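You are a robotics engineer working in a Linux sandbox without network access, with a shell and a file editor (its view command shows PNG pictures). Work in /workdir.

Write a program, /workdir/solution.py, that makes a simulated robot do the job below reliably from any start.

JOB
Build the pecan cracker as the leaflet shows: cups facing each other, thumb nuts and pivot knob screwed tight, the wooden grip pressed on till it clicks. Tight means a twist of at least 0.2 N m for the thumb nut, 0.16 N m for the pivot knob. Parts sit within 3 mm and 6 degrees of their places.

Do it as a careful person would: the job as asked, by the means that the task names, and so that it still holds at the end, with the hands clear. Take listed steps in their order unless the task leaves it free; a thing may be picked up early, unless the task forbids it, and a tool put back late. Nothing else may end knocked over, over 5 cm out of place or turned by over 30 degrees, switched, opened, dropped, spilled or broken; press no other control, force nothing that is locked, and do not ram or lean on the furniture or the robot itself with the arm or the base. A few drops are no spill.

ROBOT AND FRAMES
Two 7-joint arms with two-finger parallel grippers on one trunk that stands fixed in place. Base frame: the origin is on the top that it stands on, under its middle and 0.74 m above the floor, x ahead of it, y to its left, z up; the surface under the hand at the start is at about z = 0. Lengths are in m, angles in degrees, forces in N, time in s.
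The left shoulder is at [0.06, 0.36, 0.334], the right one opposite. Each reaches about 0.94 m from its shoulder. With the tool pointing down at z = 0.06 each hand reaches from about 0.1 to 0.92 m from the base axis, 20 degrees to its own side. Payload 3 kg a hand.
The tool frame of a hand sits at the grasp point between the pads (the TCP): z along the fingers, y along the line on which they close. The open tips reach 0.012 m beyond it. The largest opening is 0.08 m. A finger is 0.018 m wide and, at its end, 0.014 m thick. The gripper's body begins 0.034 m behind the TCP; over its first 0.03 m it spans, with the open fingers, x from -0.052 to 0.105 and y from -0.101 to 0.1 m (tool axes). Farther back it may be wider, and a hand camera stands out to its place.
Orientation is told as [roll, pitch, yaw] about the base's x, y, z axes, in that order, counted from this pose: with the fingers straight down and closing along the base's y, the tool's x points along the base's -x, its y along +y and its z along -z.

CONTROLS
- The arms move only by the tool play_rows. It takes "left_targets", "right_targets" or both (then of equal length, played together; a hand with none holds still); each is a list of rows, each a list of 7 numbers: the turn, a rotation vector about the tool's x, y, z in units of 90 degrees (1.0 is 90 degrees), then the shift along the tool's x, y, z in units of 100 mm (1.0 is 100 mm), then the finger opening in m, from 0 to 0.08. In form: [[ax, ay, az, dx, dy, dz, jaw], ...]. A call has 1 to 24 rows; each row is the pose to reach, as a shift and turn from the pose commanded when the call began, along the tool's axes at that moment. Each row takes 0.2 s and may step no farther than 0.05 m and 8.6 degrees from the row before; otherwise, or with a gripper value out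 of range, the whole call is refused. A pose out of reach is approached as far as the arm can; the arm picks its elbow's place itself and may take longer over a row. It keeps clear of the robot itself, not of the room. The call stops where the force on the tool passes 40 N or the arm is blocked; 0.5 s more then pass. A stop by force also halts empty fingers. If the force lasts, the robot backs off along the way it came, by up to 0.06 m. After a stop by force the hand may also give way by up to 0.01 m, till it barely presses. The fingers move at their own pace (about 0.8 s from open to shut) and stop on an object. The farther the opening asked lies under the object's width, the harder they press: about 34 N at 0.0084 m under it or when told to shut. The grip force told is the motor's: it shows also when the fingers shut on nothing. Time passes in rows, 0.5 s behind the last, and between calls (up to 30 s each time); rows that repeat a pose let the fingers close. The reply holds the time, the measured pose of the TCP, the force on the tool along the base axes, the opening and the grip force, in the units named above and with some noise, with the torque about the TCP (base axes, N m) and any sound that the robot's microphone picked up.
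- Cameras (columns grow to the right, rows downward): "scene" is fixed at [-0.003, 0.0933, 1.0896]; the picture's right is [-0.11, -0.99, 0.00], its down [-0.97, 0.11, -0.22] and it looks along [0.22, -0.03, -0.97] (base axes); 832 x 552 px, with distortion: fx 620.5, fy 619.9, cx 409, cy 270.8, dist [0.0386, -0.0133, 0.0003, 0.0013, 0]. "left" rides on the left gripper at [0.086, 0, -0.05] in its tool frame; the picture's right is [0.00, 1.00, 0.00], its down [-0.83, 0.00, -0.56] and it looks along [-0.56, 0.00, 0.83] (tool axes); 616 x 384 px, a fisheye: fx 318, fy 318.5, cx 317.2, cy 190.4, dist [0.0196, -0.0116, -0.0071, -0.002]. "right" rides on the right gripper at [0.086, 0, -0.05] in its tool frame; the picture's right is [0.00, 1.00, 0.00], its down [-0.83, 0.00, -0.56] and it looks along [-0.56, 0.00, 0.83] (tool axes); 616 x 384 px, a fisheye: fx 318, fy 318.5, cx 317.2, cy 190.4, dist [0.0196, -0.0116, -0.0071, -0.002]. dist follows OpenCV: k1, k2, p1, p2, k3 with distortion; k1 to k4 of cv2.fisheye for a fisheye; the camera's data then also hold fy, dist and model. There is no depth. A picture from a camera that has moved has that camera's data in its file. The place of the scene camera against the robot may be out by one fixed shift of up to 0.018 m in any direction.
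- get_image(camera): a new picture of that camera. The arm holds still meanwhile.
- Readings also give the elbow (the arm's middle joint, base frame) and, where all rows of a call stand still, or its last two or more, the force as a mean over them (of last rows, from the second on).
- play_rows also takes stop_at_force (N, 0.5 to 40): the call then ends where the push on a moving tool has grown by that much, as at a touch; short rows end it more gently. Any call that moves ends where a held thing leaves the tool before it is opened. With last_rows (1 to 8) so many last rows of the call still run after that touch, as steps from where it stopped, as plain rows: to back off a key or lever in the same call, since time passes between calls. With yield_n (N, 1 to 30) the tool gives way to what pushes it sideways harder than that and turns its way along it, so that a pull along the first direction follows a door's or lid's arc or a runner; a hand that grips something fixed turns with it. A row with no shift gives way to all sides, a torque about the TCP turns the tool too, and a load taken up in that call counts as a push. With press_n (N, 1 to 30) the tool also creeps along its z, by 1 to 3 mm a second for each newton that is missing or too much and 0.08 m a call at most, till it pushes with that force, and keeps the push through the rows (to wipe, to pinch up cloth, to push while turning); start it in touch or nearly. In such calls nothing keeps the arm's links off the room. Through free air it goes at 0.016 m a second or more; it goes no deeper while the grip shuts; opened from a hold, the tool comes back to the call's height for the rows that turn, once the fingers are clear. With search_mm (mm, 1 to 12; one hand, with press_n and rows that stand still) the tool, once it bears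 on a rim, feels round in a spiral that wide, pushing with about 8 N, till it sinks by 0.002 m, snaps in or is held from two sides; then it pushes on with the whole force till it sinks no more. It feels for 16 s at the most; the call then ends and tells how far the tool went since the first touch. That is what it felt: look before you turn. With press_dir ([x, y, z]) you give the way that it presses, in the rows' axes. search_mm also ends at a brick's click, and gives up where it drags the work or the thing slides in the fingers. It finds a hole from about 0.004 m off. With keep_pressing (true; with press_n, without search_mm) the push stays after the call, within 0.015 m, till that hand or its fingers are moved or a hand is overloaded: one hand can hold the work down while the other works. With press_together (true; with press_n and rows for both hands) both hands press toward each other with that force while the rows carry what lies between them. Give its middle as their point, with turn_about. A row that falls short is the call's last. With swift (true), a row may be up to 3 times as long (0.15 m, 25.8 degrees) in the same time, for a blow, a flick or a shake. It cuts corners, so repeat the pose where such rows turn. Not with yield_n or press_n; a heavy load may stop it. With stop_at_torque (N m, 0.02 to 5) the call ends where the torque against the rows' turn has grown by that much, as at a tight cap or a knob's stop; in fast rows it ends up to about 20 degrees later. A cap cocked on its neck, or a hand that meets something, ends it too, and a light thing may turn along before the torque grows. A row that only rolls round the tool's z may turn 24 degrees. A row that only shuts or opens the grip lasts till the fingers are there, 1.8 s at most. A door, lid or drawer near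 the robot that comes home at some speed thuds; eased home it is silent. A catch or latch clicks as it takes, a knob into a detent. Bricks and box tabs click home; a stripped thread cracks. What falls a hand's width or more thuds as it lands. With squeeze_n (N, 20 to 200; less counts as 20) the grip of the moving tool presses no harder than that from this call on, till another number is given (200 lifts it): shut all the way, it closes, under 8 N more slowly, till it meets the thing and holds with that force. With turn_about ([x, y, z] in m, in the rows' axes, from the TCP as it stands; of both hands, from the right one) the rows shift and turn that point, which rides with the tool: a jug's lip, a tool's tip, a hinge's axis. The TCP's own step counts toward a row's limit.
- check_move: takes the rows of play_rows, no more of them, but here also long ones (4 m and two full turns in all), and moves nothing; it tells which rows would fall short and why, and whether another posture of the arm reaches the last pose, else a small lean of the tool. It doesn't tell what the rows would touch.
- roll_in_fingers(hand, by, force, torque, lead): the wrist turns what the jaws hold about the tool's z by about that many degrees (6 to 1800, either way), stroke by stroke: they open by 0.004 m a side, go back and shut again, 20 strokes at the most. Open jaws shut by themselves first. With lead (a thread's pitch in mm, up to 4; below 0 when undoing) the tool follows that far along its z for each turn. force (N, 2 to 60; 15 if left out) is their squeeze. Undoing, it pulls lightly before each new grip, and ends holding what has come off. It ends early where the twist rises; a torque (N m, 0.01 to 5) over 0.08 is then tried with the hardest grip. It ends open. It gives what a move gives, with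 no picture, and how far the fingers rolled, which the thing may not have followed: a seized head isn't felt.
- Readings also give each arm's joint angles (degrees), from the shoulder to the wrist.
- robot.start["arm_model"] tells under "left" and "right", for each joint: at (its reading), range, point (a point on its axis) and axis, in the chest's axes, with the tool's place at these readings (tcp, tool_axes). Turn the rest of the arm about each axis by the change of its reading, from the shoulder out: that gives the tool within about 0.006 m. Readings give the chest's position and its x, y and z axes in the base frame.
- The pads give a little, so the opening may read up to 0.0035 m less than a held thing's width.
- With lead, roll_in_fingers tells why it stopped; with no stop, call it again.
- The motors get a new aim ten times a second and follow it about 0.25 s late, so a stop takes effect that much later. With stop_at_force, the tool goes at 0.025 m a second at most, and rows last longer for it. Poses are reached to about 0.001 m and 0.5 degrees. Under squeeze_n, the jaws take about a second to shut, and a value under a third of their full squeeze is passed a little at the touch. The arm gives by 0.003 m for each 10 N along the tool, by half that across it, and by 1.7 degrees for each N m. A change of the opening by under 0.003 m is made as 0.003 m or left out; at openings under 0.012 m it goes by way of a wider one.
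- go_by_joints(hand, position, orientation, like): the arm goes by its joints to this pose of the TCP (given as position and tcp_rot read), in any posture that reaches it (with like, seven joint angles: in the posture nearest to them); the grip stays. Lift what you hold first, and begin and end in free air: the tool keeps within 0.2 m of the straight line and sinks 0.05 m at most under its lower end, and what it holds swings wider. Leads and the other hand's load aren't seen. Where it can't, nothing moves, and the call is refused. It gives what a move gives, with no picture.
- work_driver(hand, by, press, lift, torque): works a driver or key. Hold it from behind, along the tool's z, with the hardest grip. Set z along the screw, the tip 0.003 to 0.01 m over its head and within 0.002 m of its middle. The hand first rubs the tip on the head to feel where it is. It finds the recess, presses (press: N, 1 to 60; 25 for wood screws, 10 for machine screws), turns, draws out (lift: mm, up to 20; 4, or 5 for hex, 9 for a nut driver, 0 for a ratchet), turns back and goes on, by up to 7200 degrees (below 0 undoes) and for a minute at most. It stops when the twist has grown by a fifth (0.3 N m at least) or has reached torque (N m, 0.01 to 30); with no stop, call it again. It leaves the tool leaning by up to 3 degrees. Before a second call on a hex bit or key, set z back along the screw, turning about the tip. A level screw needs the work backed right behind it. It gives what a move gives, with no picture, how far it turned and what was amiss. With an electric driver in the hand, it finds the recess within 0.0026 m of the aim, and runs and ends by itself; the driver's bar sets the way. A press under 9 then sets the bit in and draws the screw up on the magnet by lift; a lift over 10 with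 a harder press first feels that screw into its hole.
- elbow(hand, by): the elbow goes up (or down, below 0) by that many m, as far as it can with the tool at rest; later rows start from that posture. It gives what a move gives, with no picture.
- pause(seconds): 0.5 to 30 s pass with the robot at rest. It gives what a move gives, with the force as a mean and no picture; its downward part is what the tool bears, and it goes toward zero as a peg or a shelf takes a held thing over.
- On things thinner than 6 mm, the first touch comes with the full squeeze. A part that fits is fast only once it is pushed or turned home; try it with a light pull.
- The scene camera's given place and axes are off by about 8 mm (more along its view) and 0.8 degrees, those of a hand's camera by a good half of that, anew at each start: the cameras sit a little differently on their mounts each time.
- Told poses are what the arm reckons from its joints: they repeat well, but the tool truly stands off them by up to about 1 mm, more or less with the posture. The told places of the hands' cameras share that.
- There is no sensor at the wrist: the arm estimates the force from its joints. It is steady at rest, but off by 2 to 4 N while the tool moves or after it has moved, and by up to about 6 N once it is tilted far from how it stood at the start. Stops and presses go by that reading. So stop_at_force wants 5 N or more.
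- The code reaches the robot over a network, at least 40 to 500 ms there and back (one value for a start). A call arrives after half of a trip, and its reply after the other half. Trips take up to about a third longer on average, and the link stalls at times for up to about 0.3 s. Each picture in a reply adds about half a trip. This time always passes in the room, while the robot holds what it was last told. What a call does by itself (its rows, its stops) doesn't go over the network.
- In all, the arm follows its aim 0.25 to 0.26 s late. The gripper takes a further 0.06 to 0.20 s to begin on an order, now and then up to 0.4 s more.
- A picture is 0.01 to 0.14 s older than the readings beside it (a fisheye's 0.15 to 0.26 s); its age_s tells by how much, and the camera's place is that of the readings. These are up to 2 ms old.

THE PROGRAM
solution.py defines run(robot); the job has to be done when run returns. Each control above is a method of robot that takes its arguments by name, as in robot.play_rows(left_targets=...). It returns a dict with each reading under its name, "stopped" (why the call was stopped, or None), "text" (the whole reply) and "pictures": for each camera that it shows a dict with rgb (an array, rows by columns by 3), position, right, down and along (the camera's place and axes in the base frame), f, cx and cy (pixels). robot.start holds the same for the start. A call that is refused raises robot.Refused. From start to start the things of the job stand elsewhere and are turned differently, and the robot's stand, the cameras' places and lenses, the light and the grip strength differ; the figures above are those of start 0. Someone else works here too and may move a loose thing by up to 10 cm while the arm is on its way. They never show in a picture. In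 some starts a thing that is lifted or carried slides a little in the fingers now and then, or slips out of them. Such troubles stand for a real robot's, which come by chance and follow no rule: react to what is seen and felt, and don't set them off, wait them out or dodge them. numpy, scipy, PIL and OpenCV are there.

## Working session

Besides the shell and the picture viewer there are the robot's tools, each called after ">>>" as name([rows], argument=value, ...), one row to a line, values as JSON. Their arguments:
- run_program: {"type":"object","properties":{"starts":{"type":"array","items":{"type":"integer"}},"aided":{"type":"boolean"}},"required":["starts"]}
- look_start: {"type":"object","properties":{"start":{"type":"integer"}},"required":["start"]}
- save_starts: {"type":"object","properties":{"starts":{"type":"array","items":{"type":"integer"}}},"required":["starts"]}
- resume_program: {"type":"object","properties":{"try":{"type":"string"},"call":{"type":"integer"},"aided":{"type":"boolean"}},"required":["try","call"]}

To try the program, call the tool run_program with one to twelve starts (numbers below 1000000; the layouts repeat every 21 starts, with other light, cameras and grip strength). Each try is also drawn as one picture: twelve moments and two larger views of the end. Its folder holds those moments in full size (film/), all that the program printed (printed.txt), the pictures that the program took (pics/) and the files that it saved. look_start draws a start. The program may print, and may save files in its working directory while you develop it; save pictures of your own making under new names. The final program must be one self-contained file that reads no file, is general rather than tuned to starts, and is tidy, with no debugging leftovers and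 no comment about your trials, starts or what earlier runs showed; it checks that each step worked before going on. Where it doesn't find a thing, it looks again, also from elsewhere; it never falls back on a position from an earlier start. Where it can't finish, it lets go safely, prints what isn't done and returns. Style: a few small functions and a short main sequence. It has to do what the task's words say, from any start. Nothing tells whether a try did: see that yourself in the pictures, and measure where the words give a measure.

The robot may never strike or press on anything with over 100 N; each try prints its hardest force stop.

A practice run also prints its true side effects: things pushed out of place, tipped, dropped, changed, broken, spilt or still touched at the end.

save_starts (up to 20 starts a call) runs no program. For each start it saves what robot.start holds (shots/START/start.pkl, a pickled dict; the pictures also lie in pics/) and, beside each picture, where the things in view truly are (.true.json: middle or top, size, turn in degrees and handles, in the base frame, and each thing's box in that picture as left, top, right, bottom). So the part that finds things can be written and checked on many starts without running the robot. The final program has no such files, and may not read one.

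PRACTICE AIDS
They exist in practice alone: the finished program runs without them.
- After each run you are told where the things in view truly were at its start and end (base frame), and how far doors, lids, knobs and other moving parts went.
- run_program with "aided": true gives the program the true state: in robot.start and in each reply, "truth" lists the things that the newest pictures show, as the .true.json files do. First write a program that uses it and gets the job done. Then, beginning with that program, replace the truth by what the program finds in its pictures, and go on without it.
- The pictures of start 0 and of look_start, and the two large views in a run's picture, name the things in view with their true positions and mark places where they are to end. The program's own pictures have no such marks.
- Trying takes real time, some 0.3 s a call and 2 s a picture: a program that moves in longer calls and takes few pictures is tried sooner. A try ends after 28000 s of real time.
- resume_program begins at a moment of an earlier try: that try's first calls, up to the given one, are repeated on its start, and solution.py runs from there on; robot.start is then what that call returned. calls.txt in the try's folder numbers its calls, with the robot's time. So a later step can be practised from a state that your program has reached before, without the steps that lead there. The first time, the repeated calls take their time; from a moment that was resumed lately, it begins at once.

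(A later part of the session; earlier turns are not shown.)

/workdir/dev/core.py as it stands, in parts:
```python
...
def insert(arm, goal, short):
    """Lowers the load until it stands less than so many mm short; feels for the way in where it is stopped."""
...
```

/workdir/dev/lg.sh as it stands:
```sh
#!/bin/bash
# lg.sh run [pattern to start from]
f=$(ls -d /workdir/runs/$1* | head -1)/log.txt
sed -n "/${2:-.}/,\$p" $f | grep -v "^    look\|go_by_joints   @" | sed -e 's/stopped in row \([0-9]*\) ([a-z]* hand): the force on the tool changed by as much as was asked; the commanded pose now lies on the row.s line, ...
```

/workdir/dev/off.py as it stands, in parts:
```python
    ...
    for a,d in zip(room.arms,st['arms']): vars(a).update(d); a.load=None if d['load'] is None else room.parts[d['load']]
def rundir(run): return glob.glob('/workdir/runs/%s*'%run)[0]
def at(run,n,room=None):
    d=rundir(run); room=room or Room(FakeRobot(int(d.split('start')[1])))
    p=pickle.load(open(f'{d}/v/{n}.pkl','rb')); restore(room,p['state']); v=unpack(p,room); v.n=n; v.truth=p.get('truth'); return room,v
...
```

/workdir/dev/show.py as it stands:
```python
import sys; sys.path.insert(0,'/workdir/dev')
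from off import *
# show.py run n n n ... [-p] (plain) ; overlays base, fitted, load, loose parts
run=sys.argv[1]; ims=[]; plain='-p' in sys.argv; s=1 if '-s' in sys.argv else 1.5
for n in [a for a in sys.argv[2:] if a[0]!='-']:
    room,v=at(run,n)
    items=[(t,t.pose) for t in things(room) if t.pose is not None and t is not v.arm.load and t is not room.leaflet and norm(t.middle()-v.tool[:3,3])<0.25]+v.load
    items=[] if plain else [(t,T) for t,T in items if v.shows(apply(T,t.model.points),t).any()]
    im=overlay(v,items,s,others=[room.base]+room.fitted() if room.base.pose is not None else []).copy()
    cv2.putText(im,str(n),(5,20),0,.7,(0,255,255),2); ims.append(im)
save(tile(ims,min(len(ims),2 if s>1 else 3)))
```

View /workdir/tmp/a.jpg

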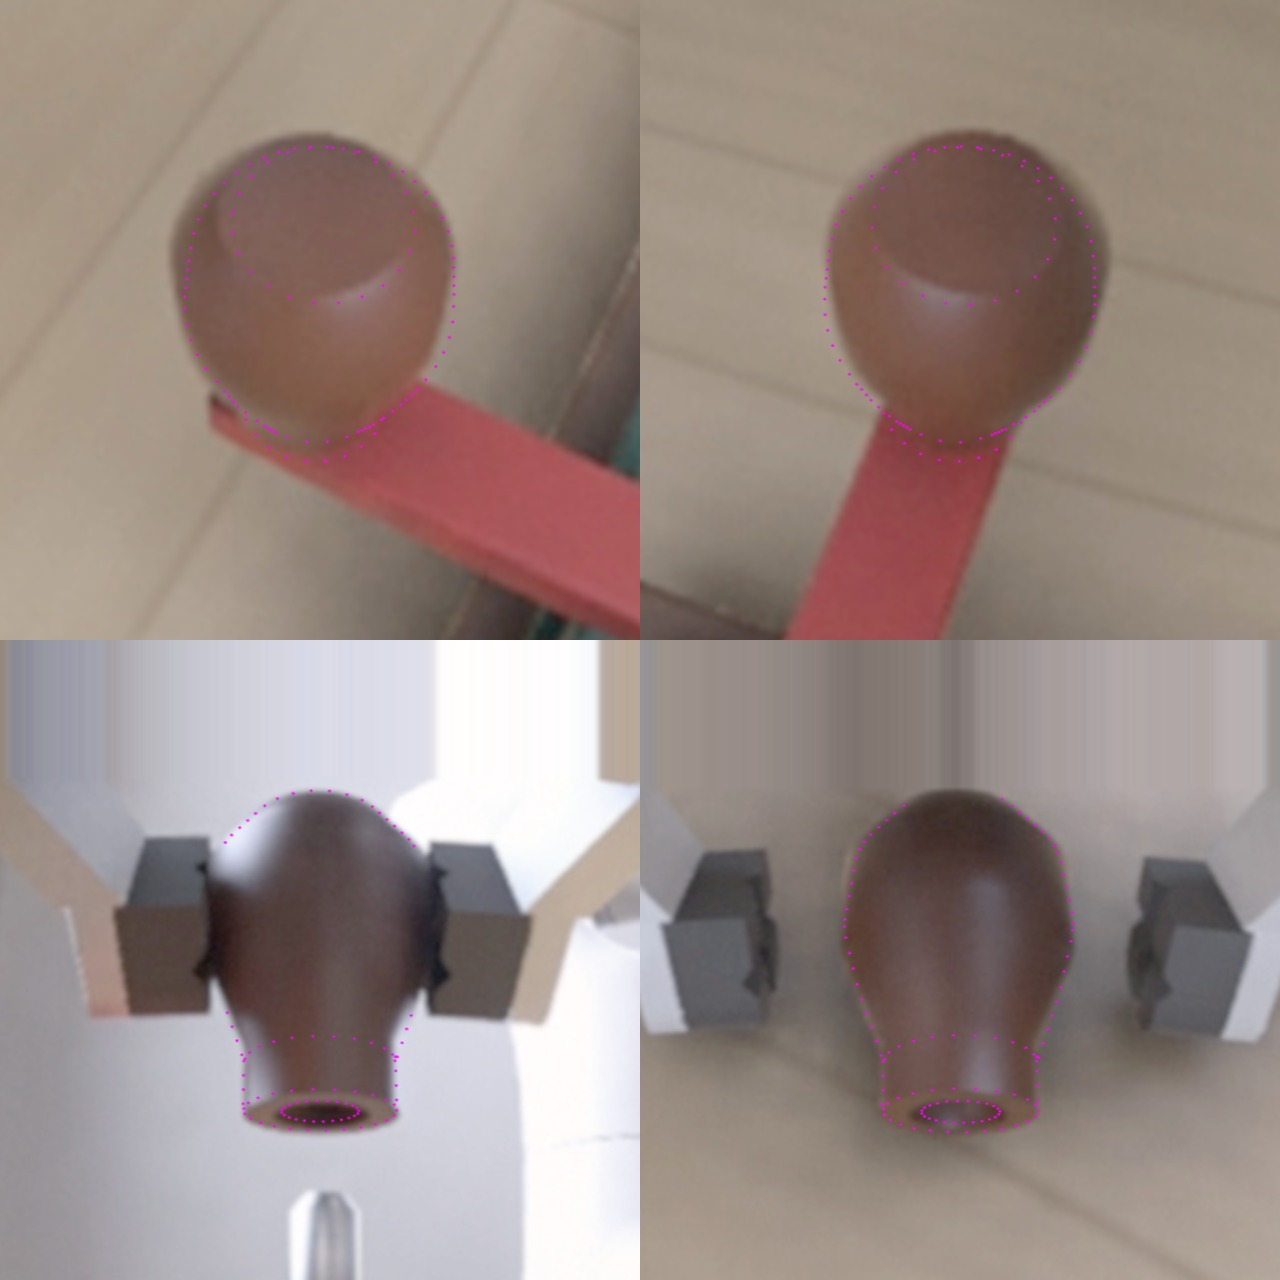

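```bash
cd /workdir; export OPENBLAS_NUM_THREADS=1; python3 dev/show.py 027_start8 237 243 258 273 -s; grep -h "left the tool" runs/02[5-7]*/log.txt | cut -c1-150 | head -40
```

```text
    > 206 423s r play_rows 4x[  0.3   0.1 -65. ]  @ [301.6 235.8  91. ] [-0.1, 0.4, 162.0] w6.1 F [4.2, 1.4, 0.5] T 0.07 [44, 39, 26, 105, -25, 42, -7
    > 324 639s l play_rows 4x[ -0.5   0.1 -65. ]  @ [164.9  19.1  80.7] [0.1, -0.4, -124.7] w0.0 F [1.0, 0.6, -1.1] T 0.07 [67, 4, 5, 164, -1, 12, -52
    > 1058 2028s l go_by_joints   @ [472.4  79.  126.5] [0.2, -0.1, 15.5] w0.0 F [-0.8, 0.9, -1.1] T -0.07 [66, 14, -30, 137, 14, 31, 40] heard: thud 
    > 186 321s r play_rows 4x[-16.8   0.1 -62.8]  @ [ 98.7 154.5  80.9] [0.0, -14.9, 134.1] w0.0 F [1.1, 1.1, 0.4] T -0.02 [34, 30, 44, 138, -31, 14, 
    > 181 303s r go_by_joints   @ [383.7 185.2 167.5] [0.1, -0.2, 141.8] w0.0 F [0.8, -0.1, -0.3] T -0.03 [58, 26, 2, 108, -1, 46, -82] heard: thud | 
    > 120 203s l play_rows 4x[  0.  -0. -65.]  @ [445.6  99.9  90.7] [0.0, -0.2, -2.2] w13.3 F [0.2, 0.2, -1.4] T -0.24 [33, 14, 1, 144, -1, 22, 32] s
    > 204 342s r go_by_joints   @ [388.4  73.8 177.6] [-0.2, 0.1, 20.6] w0.0 F [0.9, 0.5, -1.3] T 0.08 [49, 12, 4, 128, -1, 40, 33] heard: thud | stop
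    > 246 410s l play_rows 4x[  0.   -0.2 -65. ]  @ [397.4 100.9  76. ] [-0.1, -0.1, -47.2] w0.0 F [2.1, -0.6, -0.4] T -0.07 [37, 12, 1, 151, 0, 17, -
    > 298 486s l play_rows 4x[ 32.3   0.1 -56.4]  @ [ 76.7 -90.1  76.2] [0.0, 29.7, -8.7] w0.0 F [0.7, 1.2, -1.1] T -0.24 [63, 19, 18, 138, 36, 40, 40
    > 179 345s l play_rows 4x[ 16.4   0.1 -62.9]  @ [ 106.6 -121.3   74.7] [0.1, 14.6, 4.5] w0.0 F [-1.7, 0.6, -2.6] T -0.11 [68, 19, 14, 138, 23, 26,
    > 231 444s l go_by_joints   @ [149.5 -38.7 203. ] [0.0, -0.1, -74.1] w0.0 F [-0.4, -0.1, 0.5] T 0.0 [36, -15, 43, 153, 17, 40, -9] heard: thud | s
```

View /workdir/tmp/a.jpg

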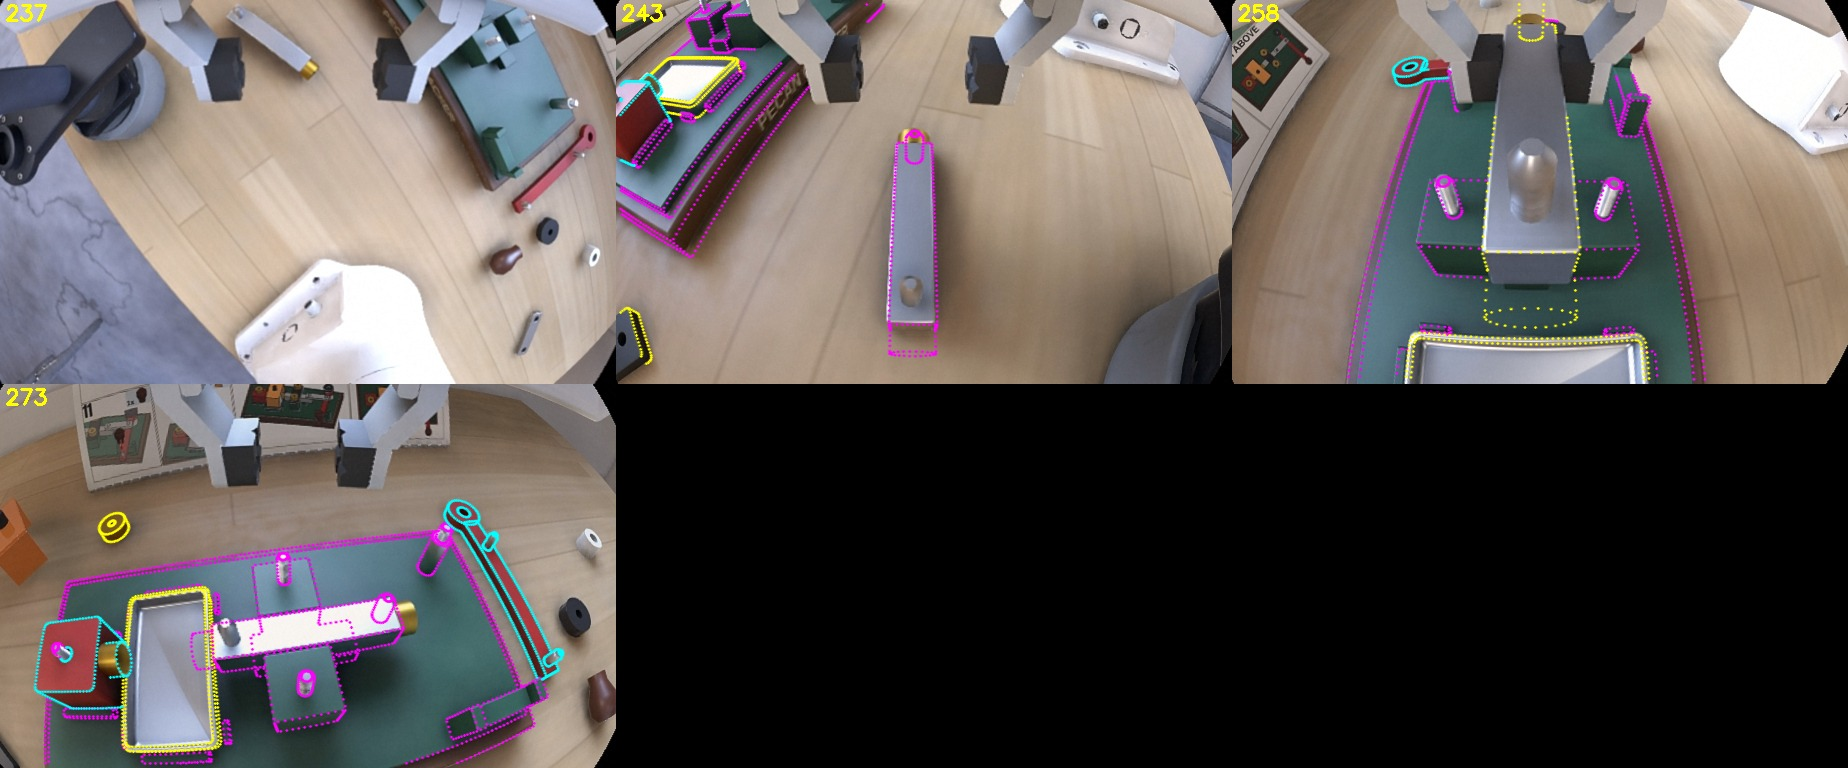

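```bash
cd /workdir; W=230 N=75 dev/lg.sh 027_start1 'aim right' | grep -v "merit" | awk '/install ram/{c++} c>=1' | head -5 >/dev/null; grep -n "install ram\|TROUBLE\|^# .*seek\|sightings ram\|MEASURED ram\|sightings grip\|MEASURED grip" runs/027_start1/log.txt | cut -c1-200 | head -50
```

```text
62:   sightings ram [('0.67', [100.0, 154.0, 17.0]), ('0.40', [93.0, 161.0, 17.0]), ('0.24', [571.0, -85.0, 17.0]), ('0.24', [548.0, 60.0, 17.0])] 3.8s
71:   sightings grip [('0.69', [163.0, 16.0, 14.0]), ('0.41', [166.0, 16.0, 14.0]), ('0.35', [161.0, 14.0, 14.0]), ('0.22', [164.0, 11.0, 14.0])] 1.9s
234:# 166 install ram
260:!! TROUBLE in install ram : it slipped out of the fingers
266:# 189 seek ram
273:   sightings ram [('0.65', [68.0, 127.0, 17.0]), ('0.40', [62.0, 134.0, 17.0]), ('0.22', [1.0, 280.0, 17.0]), ('0.21', [8.0, 279.0, 17.0])] 2.7s
274:# 196 install ram
293:!! TROUBLE in pick ram : the hand met something
294:!! TROUBLE in install ram : the hand met something
297:# 211 seek ram
308:   sightings ram [('0.62', [70.0, 127.0, 17.0]), ('0.38', [64.0, 136.0, 17.0]), ('0.22', [8.0, 279.0, 17.0]), ('0.21', [-2.0, 280.0, 17.0])] 3.1s
309:# 222 install ram
379:!! TROUBLE in aim left : it sits askew in the fingers
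380:!! TROUBLE in install ram : it sits askew in the fingers
424:   sightings ram [('0.55', [481.0, -219.0, 17.0]), ('0.33', [491.0, -218.0, 17.0]), ('0.21', [569.0, -75.0, 17.0]), ('0.21', [569.0, -85.0, 17.0])] 3.2s
433:   sightings grip [('0.70', [163.0, 16.0, 14.0]), ('0.42', [166.0, 16.0, 14.0]), ('0.26', [163.0, 5.0, 14.0]), ('0.20', [164.0, 11.0, 14.0])] 1.6s
435:# 315 install ram
493:   MEASURED ram 0.6 mm 0.1 deg [ 0.1 -0.5  0.2] [ 0.  -0.  -0.1] | TRUE [-0.6  7.  -7.7] yaw 0 tilt 90
508:!! TROUBLE in pick keeper plate : it is not where it was
509:!! TROUBLE in install keeper plate : it is not where it was
512:# 358 seek keeper plate
1405:   MEASURED ram 0.6 mm 0.2 deg [ 0.2 -0.6  0.2] [-0.1 -0.1 -0.1] | TRUE [ 0.5  7.9 -7.7] yaw 0 tilt 90
1532:!! TROUBLE in aim left : the base is not where it was
1533:!! TROUBLE in install grip : the base is not where it was
1578:# 1119 seek grip
1581:   sightings grip [('0.29', [231.0, 279.0, 14.0]), ('0.24', [227.0, 283.0, 14.0]), ('0.02', [456.0, 238.0, 14.0]), ('0.00', [424.0, 254.0, 14.0])] 1.0s
1584:   sightings grip [('0.48', [154.0, 21.0, 14.0]), ('0.34', [155.0, 25.0, 14.0]), ('0.33', [147.0, 26.0, 14.0]), ('0.27', [144.0, 27.0, 14.0])] 1.2s
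1590:   sightings grip [('0.46', [153.0, 21.0, 14.0]), ('0.37', [154.0, 23.0, 14.0]), ('0.30', [154.0, 27.0, 14.0]), ('0.21', [142.0, 25.0, 14.0])] 1.7s
1603:   sightings grip [('0.48', [153.0, 21.0, 14.0]), ('0.30', [155.0, 23.0, 14.0]), ('0.24', [147.0, 25.0, 14.0]), ('0.18', [143.0, 24.0, 14.0])] 1.8s
1614:   sightings grip [('0.48', [153.0, 21.0, 14.0]), ('0.30', [155.0, 23.0, 14.0]), ('0.24', [147.0, 25.0, 14.0]), ('0.23', [148.0, 26.0, 14.0])] 1.9s
1647:   sightings grip [('0.49', [154.0, 21.0, 14.0]), ('0.40', [154.0, 23.0, 14.0]), ('0.35', [154.0, 23.0, 14.0]), ('0.23', [147.0, 28.0, 14.0])] 2.0s
1648:!! TROUBLE in seek grip : it is nowhere to be seen
1649:!! TROUBLE in recover grip : it is nowhere to be seen
1663:!! TROUBLE in measure grip : it is not at its seat
1664:# 1213 seek grip
1667:   sightings grip [('0.12', [380.0, 2.0, 14.0]), ('0.00', [326.0, 140.0, 14.0]), ('0.00', [398.0, 146.0, 14.0]), ('0.00', [334.0, 144.0, 14.0])] 1.1s
1670:   sightings grip [('0.42', [155.0, 28.0, 14.0]), ('0.33', [148.0, 31.0, 14.0]), ('0.26', [144.0, 27.0, 14.0]), ('0.25', [147.0, 24.0, 14.0])] 1.1s
1677:   sightings grip [('0.49', [154.0, 21.0, 14.0]), ('0.35', [145.0, 27.0, 14.0]), ('0.34', [155.0, 25.0, 14.0]), ('0.33', [147.0, 30.0, 14.0])] 1.2s
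1689:   sightings grip [('0.29', [154.0, 28.0, 14.0]), ('0.22', [146.0, 24.0, 14.0]), ('0.19', [163.0, 566.0, 14.0]), ('0.17', [164.0, 568.0, 14.0])] 1.3s
1700:   sightings grip [('0.47', [153.0, 21.0, 14.0]), ('0.29', [154.0, 28.0, 14.0]), ('0.22', [146.0, 24.0, 14.0]), ('0.16', [143.0, 24.0, 14.0])] 1.7s
1733:   sightings grip [('0.49', [153.0, 21.0, 14.0]), ('0.41', [154.0, 23.0, 14.0]), ('0.34', [154.0, 23.0, 14.0]), ('0.23', [142.0, 25.0, 14.0])] 2.0s
1734:!! TROUBLE in seek grip : it is nowhere to be seen
1735:!! TROUBLE in recover grip : it is nowhere to be seen
1749:!! TROUBLE in measure grip : it is not at its seat
1776:   sightings grip [('0.47', [153.0, 21.0, 14.0]), ('0.33', [154.0, 28.0, 14.0]), ('0.21', [146.0, 24.0, 14.0]), ('0.19', [143.0, 24.0, 14.0])] 2.0s
1804:   sightings grip [('0.52', [153.0, 20.0, 14.0]), ('0.43', [154.0, 23.0, 14.0]), ('0.34', [154.0, 23.0, 14.0]), ('0.24', [143.0, 24.0, 14.0])] 2.3s
1881:   MEASURED grip 3.1 mm 0.1 deg [3.1 0.3 0.3] [   0.1    0.  -119.7] | TRUE [2.8 0.9 0.5] yaw 27 tilt 0
1916:   MEASURED grip 1.0 mm 0.1 deg [0.5 0.8 0.5] [   0.1   -0.  -119.7] | TRUE [0.8 1.  0.5] yaw 27 tilt 0
1930:   MEASURED ram 0.8 mm 0.2 deg [ 0.1 -0.7  0.3] [-0.  -0.1 -0.2] | TRUE [ 0.5  7.9 -7.7] yaw 0 tilt 90
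2031:!! TROUBLE in pick shell guard : it is not where it was
```

```bash
cd /workdir; export OPENBLAS_NUM_THREADS=1; sed -n '266,400p' runs/027_start1/log.txt | grep -v "go_by_joints   @\|merit" | sed -e 's/stopped in row \([0-9]*\) ([a-z]* hand): the force on the tool changed by as much as was asked.*/TOUCH/' -e 's/play_rows //' -e 's/  */ /g' | cut -c1-170 | head -110
```

```text
# 189 seek ram
 look 196 left
 sightings ram [('0.65', [68.0, 127.0, 17.0]), ('0.40', [62.0, 134.0, 17.0]), ('0.22', [1.0, 280.0, 17.0]), ('0.21', [8.0, 279.0, 17.0])] 2.7s
# 196 install ram
 direct_ways ram 0 [] 0.1s
 rough_ways ram 10 [('r', 4.4, 36), ('r', 5.5, 36), ('r', 5.9, 27)] 3.9s
# 196 pick ram
 > 206 361s r 1x[-0. 0. 0.] @ [ 47.2 153.5 80.6] [0.1, 15.0, -51.4] w36.0 F [0.4, 0.8, 0.5] T 0.12 
 look 208 right
 fit ram [208] (4, 4, 0.5) -> 0.66 moved [0.4 0.7 0.2] [-0. -0. 0.3]
 > 209 363s r 2x[-2.1 0.1 7.2] {'stop_at_force': 8} @ [ 47.9 152.6 73.1] [0.1, 15.1, -51.4] w36.0 F [1.0, 1.3, 0.7] T 0.11 
 > 210 367s r 15x[-13.9 0. 55.3] {'stop_at_force': 8} @ [ 46.8 153.1 19.8] [0.0, 15.0, -50.9] w36.0 F [-1.1, -1.2, 2.5] T -0.21 [44, 41, 34, 132, -64, 10, -176] TOUCH
!! TROUBLE in pick ram : the hand met something
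!! TROUBLE in install ram : the hand met something
# 210 recover ram
 > 211 372s r 23x[ 23.3 0. -87.1] {'stop_at_force': 12} @ [ 47.2 153.3 109.4] [0.0, 15.0, -50.9] w36.0 F [1.1, 1.7, 0.5] T 0.0 
# 211 seek ram
 look 222 left
 sightings ram [('0.62', [70.0, 127.0, 17.0]), ('0.38', [64.0, 136.0, 17.0]), ('0.22', [8.0, 279.0, 17.0]), ('0.21', [-2.0, 280.0, 17.0])] 3.1s
# 222 install ram
 direct_ways ram 0 [] 0.1s
 rough_ways ram 14 [('r', 5.7, 36), ('r', 7.0, 27), ('r', 7.1, 36)] 6.4s
# 222 pick ram
 > 229 411s r 1x[0. 0. 0.] @ [ 54.8 148.4 81.5] [-0.1, -15.0, 126.0] w36.0 F [1.2, 0.4, 0.6] T 0.05 
 look 231 right
 fit ram [231] (4, 4, 0.5) -> 0.69 moved [-0.1 0.6 0.1] [-0. -0. -0.2]
 > 232 414s r 3x[ 1.9 -0.2 8.3] {'stop_at_force': 8} @ [ 54.6 148.4 72.5] [-0.1, -15.0, 126.0] w36.0 F [1.1, 0.9, 0.6] T -0.03 
 > 233 418s r 15x[14.4 -0.3 54.7] {'stop_at_force': 8} @ [ 54.8 148.5 16.2] [-0.1, -15.0, 125.6] w36.0 F [1.0, 0.5, 0.6] T 0.11 
 look 235 right
 fit ram [231, 235] (1.5, 1.5, 0.5) -> 0.53 moved [-0.9 0.3 0.2] [ 0. 0. -0.6]
 > 236 420s r 1x[-1. 0.2 0.5] {'stop_at_force': 8} @ [ 54.7 149.4 15.6] [0.3, -15.3, 125.0] w36.0 F [0.6, 0.8, 1.1] T 0.11 
 > 237 421s r 1x[-0.4 0.6 -0.5] {'stop_at_force': 8} @ [ 53.1 149.6 16.2] [0.3, -14.6, 125.0] w36.0 F [1.1, 0.7, 0.4] T 0.12 
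 > 238 422s r 1x[ 0.8 -0.6 -0.2] {'stop_at_force': 8} @ [ 54.2 149.3 16.2] [-0.1, -15.0, 125.1] w36.0 F [0.8, 1.2, 1.6] T 0.15 
 > 239 423s r 1x[ 0. -0. -0.] @ [ 54.2 149.3 16.1] [-0.1, -15.0, 125.0] w18.0 F [0.9, 1.5, 1.6] T 0.12 
 look 241 right
 fit ram [241] (0.3, 0.5, 0.2) -> 0.55 moved [-1. 0.3 -0.1] [-0. 0.3 0.4]
 > 242 426s r 4x[-16.9 -0.1 -62.8] @ [ 54.9 148.8 81. ] [0.0, -15.0, 125.0] w18.0 F [0.6, 1.3, -1.7] T -0.02 
# 242 set_aside right
 spare_ways right 8 [('r', 1.1, 28), ('r', 1.1, 28), ('r', 1.2, 28)] 0.9s
 look 246 right
# 246 check_hold right
 fit ram [246] (0.2, 0.2, 0.2) -> 0.47 moved [-0.2 0.1 -0.1] [0. 0.2 0. ]
 fit ram [246] (3, 0.4, 3) -> 0.46 moved [-0.2 0.1 -0.4] [ 0. 0.1 -0. ]
 fit ram [246] (3, 0.4, 3) -> 0.54 moved [-0.1 -0. 1.9] [0. 1.3 0.1]
 fit ram [246] (6, 0.4, 6) -> 0.55 moved [-0. -0. 2.1] [0. 1.5 0.1]
 > 247 436s r 9x[ 9.5 -0.1 33.8] {'stop_at_force': 8} @ [ 466.3 -199.7 45.5] [-0.5, -15.7, 125.5] w18.0 F [0.2, 0.1, -1.8] T 0.14 
 > 248 440s r 17x[ 8.8 0.4 31. ] {'stop_at_force': 8} @ [ 467. -199.7 16.3] [-0.1, -15.4, 125.4] w18.0 F [-0.1, 0.5, -0.5] T 0.1 [3, 26, 16, 142, 24, 19, -131] TOUCH
# 248 let_go right
 > 249 441s r 1x[-0. -0. 0.] @ [ 467.1 -199.8 16.3] [-0.1, -15.4, 125.4] w28.8 F [-0.5, 0.5, 1.4] T 0.12 
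 > 250 444s r 9x[-17.3 -0.1 -62.7] @ [ 466.5 -200.2 81.3] [-0.1, -15.4, 125.5] w28.8 F [0.4, 1.1, 0.2] T -0.12 
 direct_ways ram 9 [('l', 1.4, 36), ('r', 1.5, 36), ('l', 2.9, 27)] 0.1s
 direct_ways ram 9 [('l', 1.4, 36), ('r', 1.5, 36), ('l', 2.9, 27)] 0.1s
# 250 pick ram
 > 254 453s l 1x[0. 0. 0.] @ [ 465.5 -199.5 81.3] [0.1, -0.2, -54.8] w36.0 F [0.5, 0.8, -0.1] T 0.05 
 look 256 left
 fit ram [256] (4, 4, 0.5) -> 0.64 moved [ 0.9 -0.6 0.3] [-0. -0. 0.]
 > 257 455s l 3x[-1. 0.4 8. ] {'stop_at_force': 8} @ [ 466.5 -200. 72.9] [-0.3, 0.2, -54.8] w36.0 F [0.6, 0.3, -1.5] T 0.0 
 > 258 459s l 15x[-0.3 0.2 56.6] {'stop_at_force': 8} @ [ 466.6 -200.1 16.1] [0.1, -0.1, -54.8] w36.0 F [0.2, -0.1, -1.9] T -0.07 
 look 260 left
 fit ram [256, 260] (1.5, 1.5, 0.5) -> 0.59 moved [-0.2 0.3 0.1] [-0. -0. -0.1]
 > 261 461s l 1x[ 0.5 -0.1 -0.1] {'stop_at_force': 8} @ [ 466.6 -200.1 16.3] [0.1, -0.2, -54.8] w36.0 F [0.2, -0.5, -1.9] T -0.07 
 > 262 462s l 1x[0. 0. 0.] @ [ 466.7 -200.2 16.4] [0.4, 0.2, -55.2] w18.0 F [1.3, -1.6, -2.3] T -0.1 
 look 264 left
 fit ram [264] (0.3, 0.5, 0.2) -> 0.30 moved [ 0.1 -0. 0.1] [ 0. -0. 0.2]
 > 265 465s l 4x[ 0.2 0.5 -65. ] @ [ 467.1 -199.7 81.6] [0.1, 0.2, -55.2] w18.0 F [-0.2, -0.2, -4.4] T -0.25 
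# 265 aim left
 look 269 left
# 269 check_hold left
 fit ram [269] (0.2, 0.2, 0.2) -> 0.20 moved [-0. 0.1 -0. ] [0. 0. 0.]
 fit ram [269] (3, 0.4, 3) -> 0.32 moved [-1. 0.3 -0.2] [-0. -0. 0.1]
 fit ram [269] (3, 0.4, 3) -> 0.32 moved [-1.1 0.3 -0.2] [-0. -0.3 0.2]
 fit ram [269] (6, 0.4, 6) -> 0.32 moved [-1.1 0.3 -0.3] [-0. -0.4 0.2]
!! TROUBLE in aim left : it sits askew in the fingers
!! TROUBLE in install ram : it sits askew in the fingers
# 269 recover ram
# 269 set_aside left
 spare_ways left 8 [('l', 1.3, 28), ('l', 1.4, 28), ('l', 1.4, 28)] 1.0s
 look 273 left
# 273 check_hold left
 fit ram [273] (0.2, 0.2, 0.2) -> 0.24 moved [-0.1 0.1 -0.1] [0. 0. 0.]
 fit ram [273] (3, 0.4, 3) -> 0.34 moved [-0.3 0.5 -0. ] [-0. -0. 0.1]
 fit ram [273] (3, 0.4, 3) -> 0.33 moved [-0.2 0.4 -0.3] [-0. -0.4 0.4]
 fit ram [273] (6, 0.4, 6) -> 0.33 moved [-0.2 0.4 -0.3] [-0. -0.5 0.4]
 > 274 480s l 9x[-0.2 -0.7 34.8] {'stop_at_force': 8} @ [ 504.7 -218. 45.9] [0.1, 0.3, -175.0] w18.0 F [0.2, -0.5, -1.0] T -0.01 
 > 275 485s l 16x[-0.5 -0.2 31.9] {'stop_at_force': 8} @ [ 504.4 -217.3 16.7] [0.5, 0.2, -175.0] w18.0 F [0.3, 0.2, -3.4] T 0.01 [52, 57, 1, 78, -1, 44, -122] TOUCH
# 275 let_go left
 > 276 486s l 1x[-0. 0. -0.] @ [ 504.5 -217.4 16.8] [0.5, 0.2, -175.0] w28.8 F [0.9, -0.6, -1.2] T -0.01 
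 > 277 488s l 9x[ 0.2 0.6 -65. ] @ [ 503.6 -217.5 82.1] [0.6, 0.3, -175.0] w28.8 F [0.9, 1.0, -2.1] T -0.3 
 look 281 left
```

```bash
cd /workdir; export OPENBLAS_NUM_THREADS=1; python3 dev/show.py 027_start1 196 208 231 256 269 264 -s; python3 - <<'E'
import sys; sys.path.insert(0,'/workdir/dev')
from off import *
for n in (196,256):
    r,v=at('027_start1',n); print([t for t in v.truth if t['name']=='ram bar'])
E
```

```text
[{'name': 'ram bar', 'centre': [0.36, 0.12, 0.017], 'size': [0.099, 0.018, 0.034], 'yaw': 1.0, 'tilt': 0, 'foot_top_z': [0.0, 0.034]}]
[{'name': 'ram bar', 'centre': [0.38, 0.12, 0.017], 'size': [0.099, 0.018, 0.034], 'yaw': -47.0, 'tilt': 0, 'foot_top_z': [0.0, 0.034]}]Traceback (most recent call last):
  File "/workdir/dev/show.py", line 6, in <module>
    room,v=at(run,n)
           ~~^^^^^^^
  File "/workdir/dev/off.py", line 50, in at
    p=pickle.load(open(f'{d}/v/{n}.pkl','rb')); restore(room,p['state']); v=unpack(p,room); v.n=n; v.truth=p.get('truth'); return room,v
                  ~~~~^^^^^^^^^^^^^^^^^^^^^^^
FileNotFoundError: [Errno 2] No such file or directory: '/workdir/runs/027_start14/v/208.pkl'
```

View /workdir/tmp/a.jpg

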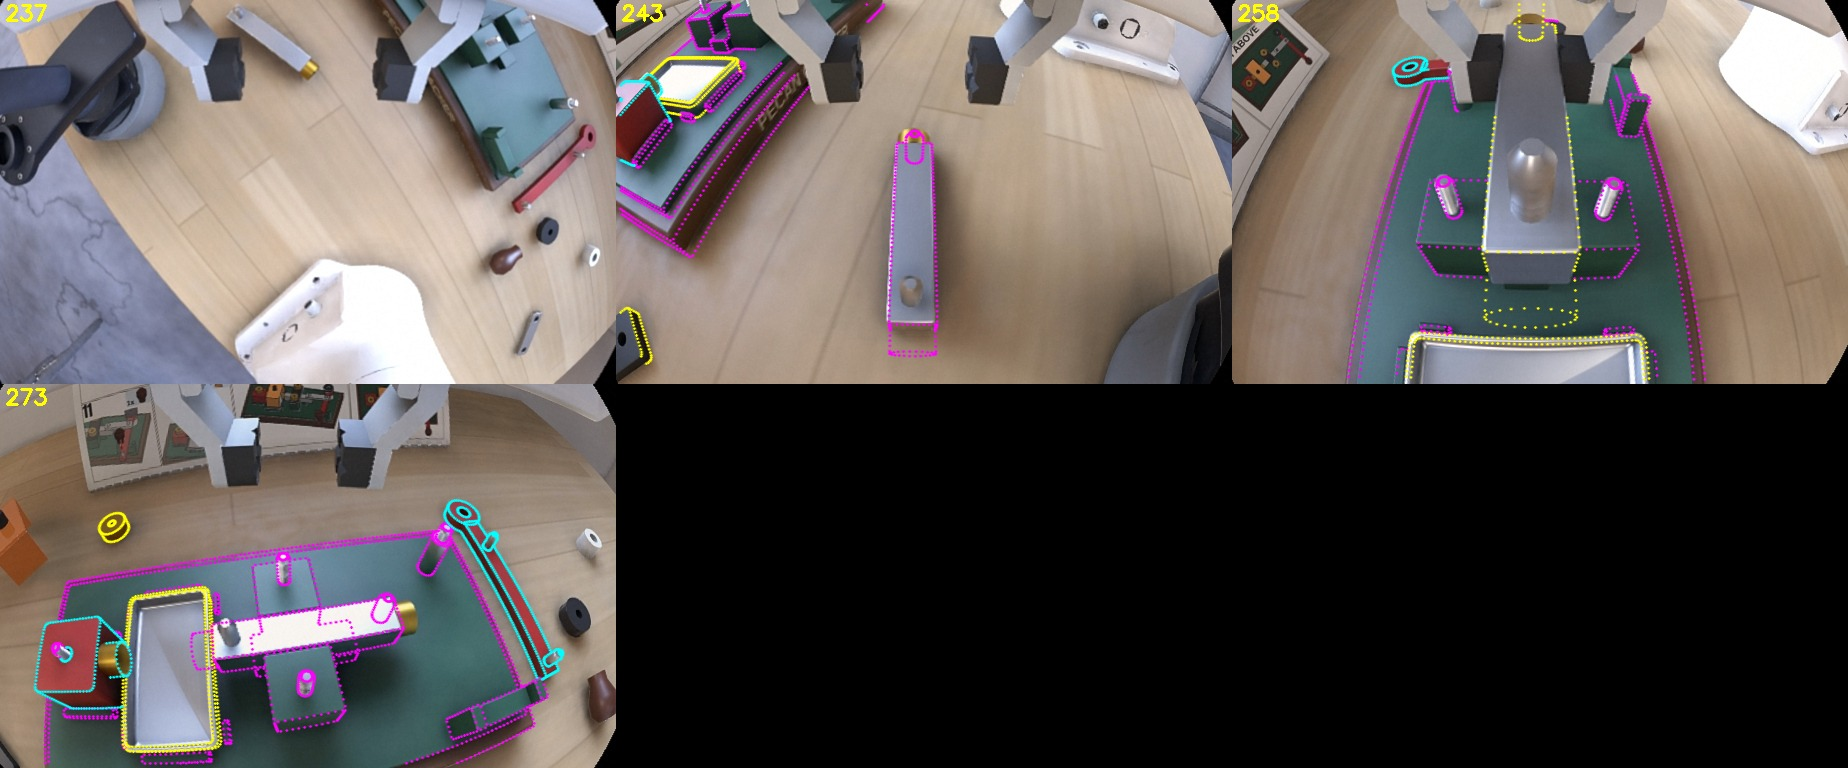

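```bash
cd /workdir; export OPENBLAS_NUM_THREADS=1; sed -i "s|def rundir(run): return glob.glob('/workdir/runs/%s\*'%run)\[0\]|def rundir(run): return sorted(glob.glob('/workdir/runs/%s*'%run))[0]|" dev/off.py; rm tmp/a.jpg; python3 dev/show.py 027_start1 196 208 231 256 269 264 -s; python3 - <<'E'
import sys; sys.path.insert(0,'/workdir/dev')
from off import *
for n in (196,256):
    r,v=at('027_start1',n); print([t for t in v.truth if t['name']=='ram bar'])
E
```

```text
[{'name': 'ram bar', 'centre': [0.061, 0.123, 0.009], 'size': [0.099, 0.018, 0.034], 'yaw': 129.0, 'tilt': 90, 'foot_top_z': [0.0, 0.018]}]
[{'name': 'ram bar', 'centre': [0.475, -0.223, 0.009], 'size': [0.099, 0.018, 0.034], 'yaw': 125.0, 'tilt': 90, 'foot_top_z': [0.0, 0.018]}]
```

View /workdir/tmp/a.jpg

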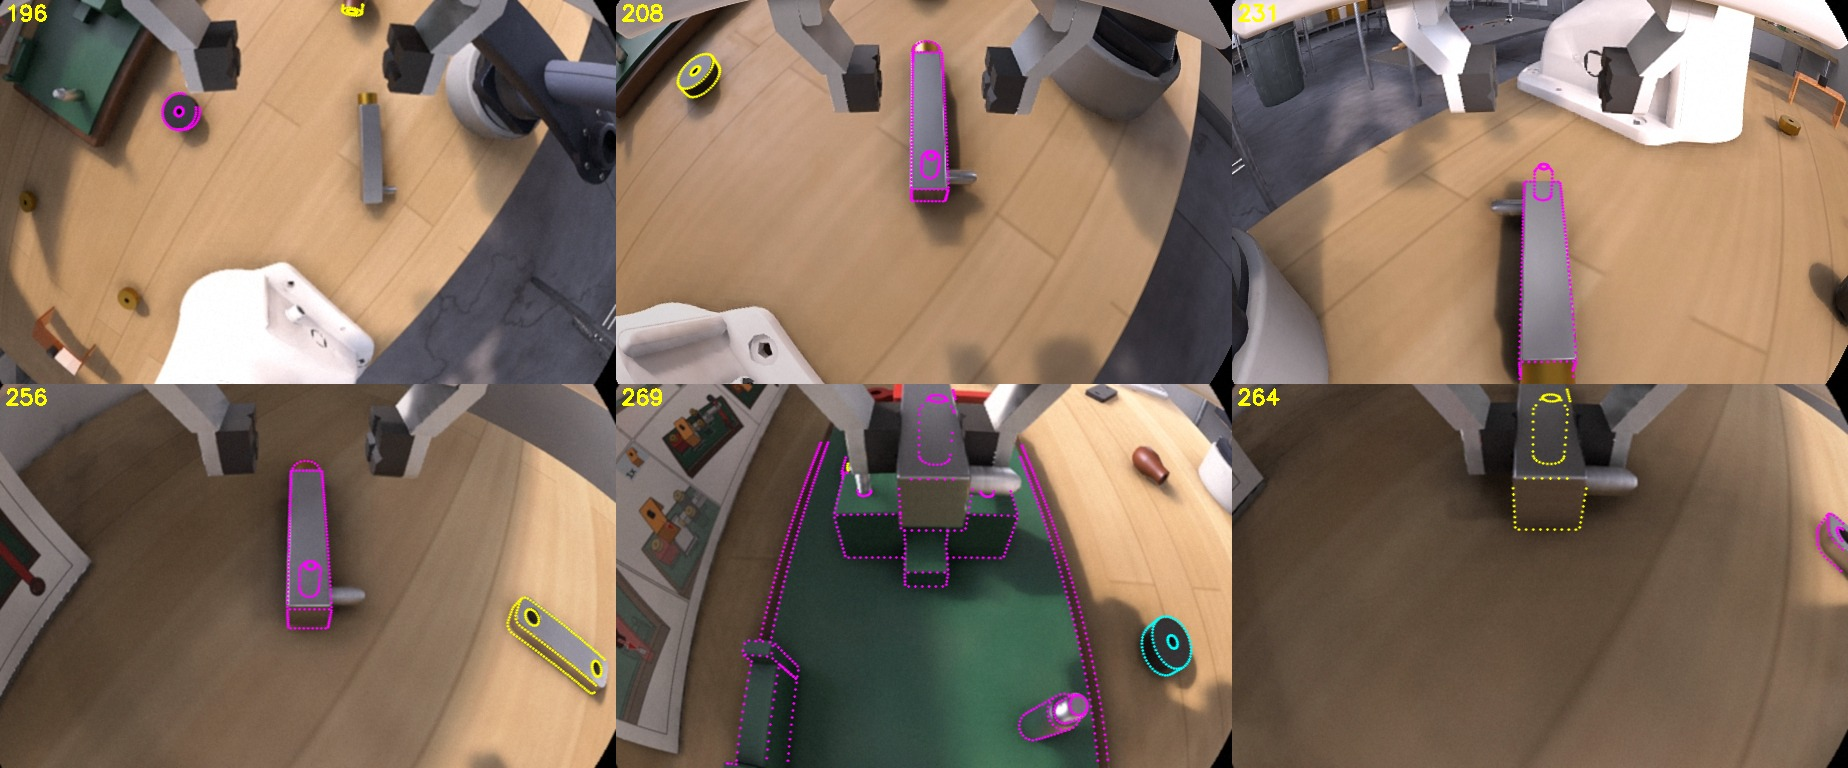

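```bash
cd /workdir; for s in 11 12 17; do n=$(grep -n "TROUBLE in measure lever" runs/027_start$s/log.txt | head -1 | cut -d: -f1); sed -n "$((n-9)),$((n+14))p" runs/027_start$s/log.txt | grep -v "go_by_joints" | cut -c1-130; echo; done; grep -h -B1 "MEASURED" runs/027*/log.txt | grep merit | awk '{k=$2; v=$NF; if(!(k in m)||v<m[k])m[k]=v; s[k]+=v; n[k]++} END{for(k in m)print k,m[k],s[k]/n[k],n[k]}'
```

```text
    look 904 right
    look 907 right
   fit base [904, 907] (1.5, 1.5, 0.7) -> 0.63 moved [0.1 0.  0. ] [-0.  -0.   0.1]
   fit lever [904, 907] (1, 1, 0.5) -> 0.71 moved [ 0.  -0.3 -0.3] [ 0.  -0.  -0.6]
   fit lever [904, 907] 3 -> 0.71 moved [-0.1 -0.3 -0.6] [ 0.   0.  -0.7]
   fit lever [904, 907] 3 -> 0.71 moved [-0.2 -0.1 -0.1] [-0.1 -0.5 -0.5]
   fit lever [904, 907] 4 -> 0.71 moved [ 0.4 -0.4 -0.4] [ 0.   0.  -0.8]
   merit lever 0.34
!! TROUBLE in measure lever : it is not at its seat
!! TROUBLE in true_up lever : it is not at its seat
# 907 recover lever
# 907 measure lever
    look 910 right
    look 913 right
   fit base [910, 913] (1.5, 1.5, 0.7) -> 0.62 moved [ 0.1  0.1 -0.3] [-0. -0. -0.]
   fit lever [910, 913] (1, 1, 0.5) -> 0.67 moved [ 0.2 -0.   0. ] [-0.  -0.  -0.4]
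   fit lever [910, 913] 3 -> 0.67 moved [ 0.1 -0.  -0.1] [-0.  -0.  -0.4]
   fit lever [910, 913] 3 -> 0.66 moved [ 0.1 -0.5 -0.9] [ 0.5 -1.1 -0.1]
   fit lever [910, 913] 4 -> 0.67 moved [ 0.6 -0.1  0. ] [-0.  -0.  -0.6]
   merit lever 0.47
   MEASURED lever 0.7 mm 0.6 deg [0.7 0.7 0. ] [-0.1 -0.  -0.6] | TRUE [-0.6  1.1  0. ] yaw 0 tilt 0

    look 775 right
    look 778 right
   fit base [775, 778] (1.5, 1.5, 0.7) -> 0.69 moved [0.1 0.1 0.3] [-0.  -0.  -0.1]
   fit lever [775, 778] (1, 1, 0.5) -> 0.77 moved [ 0.5 -0.2 -0.4] [ 0.  -0.  -0.3]
   fit lever [775, 778] 3 -> 0.77 moved [ 0.4 -0.4 -0.8] [ 0.  -0.  -0.2]
   fit lever [775, 778] 3 -> 0.77 moved [ 0.4 -0.4 -0.4] [ 1.3 -0.3 -0.1]
   fit lever [775, 778] 4 -> 0.77 moved [ 0.3 -0.2 -0.5] [ 0.  -0.  -0.3]
   merit lever 0.34
!! TROUBLE in measure lever : it is not at its seat
!! TROUBLE in true_up lever : it is not at its seat
# 778 recover lever
# 778 measure lever
    look 781 right
    look 784 right
   fit base [781, 784] (1.5, 1.5, 0.7) -> 0.65 moved [-0.2  0.  -0.1] [ 0. -0.  0.]
   fit lever [781, 784] (1, 1, 0.5) -> 0.78 moved [ 0.8 -0.2 -0.5] [ 0.  -0.  -0.1]
   fit lever [781, 784] 3 -> 0.78 moved [ 0.9 -0.2 -0.6] [ 0.  -0.  -0.1]
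   fit lever [781, 784] 3 -> 0.79 moved [ 0.6 -0.2 -0.3] [ 0.3 -0.6 -0.1]
   fit lever [781, 784] 4 -> 0.78 moved [ 0.7 -0.  -0.5] [ 0.  -0.  -0.2]
   merit lever 0.50
   MEASURED lever 0.7 mm 0.2 deg [ 0.2  0.7 -0. ] [-0.1 -0.1 -0.2] | TRUE [0.5 0.9 0. ] yaw 0 tilt 0

    look 847 left
    look 850 left
   fit base [847, 850] (1.5, 1.5, 0.7) -> 0.68 moved [ 0.2  0.2 -0.3] [ 0.  -0.  -0.1]
   fit lever [847, 850] (1, 1, 0.5) -> 0.79 moved [0.1 0.2 0. ] [-0.  -0.  -0.2]
   fit lever [847, 850] 3 -> 0.79 moved [0.1 0.2 0. ] [-0.  -0.  -0.2]
   fit lever [847, 850] 3 -> 0.80 moved [0.  0.3 0.1] [ 0.1 -0.4 -0.2]
   fit lever [847, 850] 4 -> 0.79 moved [-0.2 -0.5  0.1] [-0. -0.  0.]
   merit lever 0.34
!! TROUBLE in measure lever : it is not at its seat
!! TROUBLE in true_up lever : it is not at its seat
# 850 recover lever
# 850 measure lever
    look 853 left
    look 856 left
   fit base [853, 856] (1.5, 1.5, 0.7) -> 0.64 moved [-0.1  0.1 -0. ] [ 0.  -0.   0.1]
   fit lever [853, 856] (1, 1, 0.5) -> 0.80 moved [ 0.2  0.  -0.2] [ 0.  -0.  -0.3]
   fit lever [853, 856] 3 -> 0.80 moved [ 0.3 -0.  -0.4] [ 0.   0.  -0.3]
   fit lever [853, 856] 3 -> 0.80 moved [-0.   0.2 -0. ] [ 0.6 -0.9 -0. ]
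   fit lever [853, 856] 4 -> 0.80 moved [-0.1 -0.8 -0.3] [ 0.  0. -0.]
   merit lever 0.42
   MEASURED lever 0.7 mm 0.1 deg [0.8 0.  0. ] [-0. -0. -0.] | TRUE [-0.2 -0.8  0. ] yaw 0 tilt 0

spacer 0.86 0.88875 8
anvil 0.78 0.814 10
thumb 0.62 0.7764 25
shell 0.78 0.842593 27
ram 0.44 0.728889 27
toggle 0.80 0.84 8
pivot 0.52 0.62125 8
lever 0.39 0.602222 27
grip 0.46 0.596667 9
keeper 0.56 0.619231 13
```

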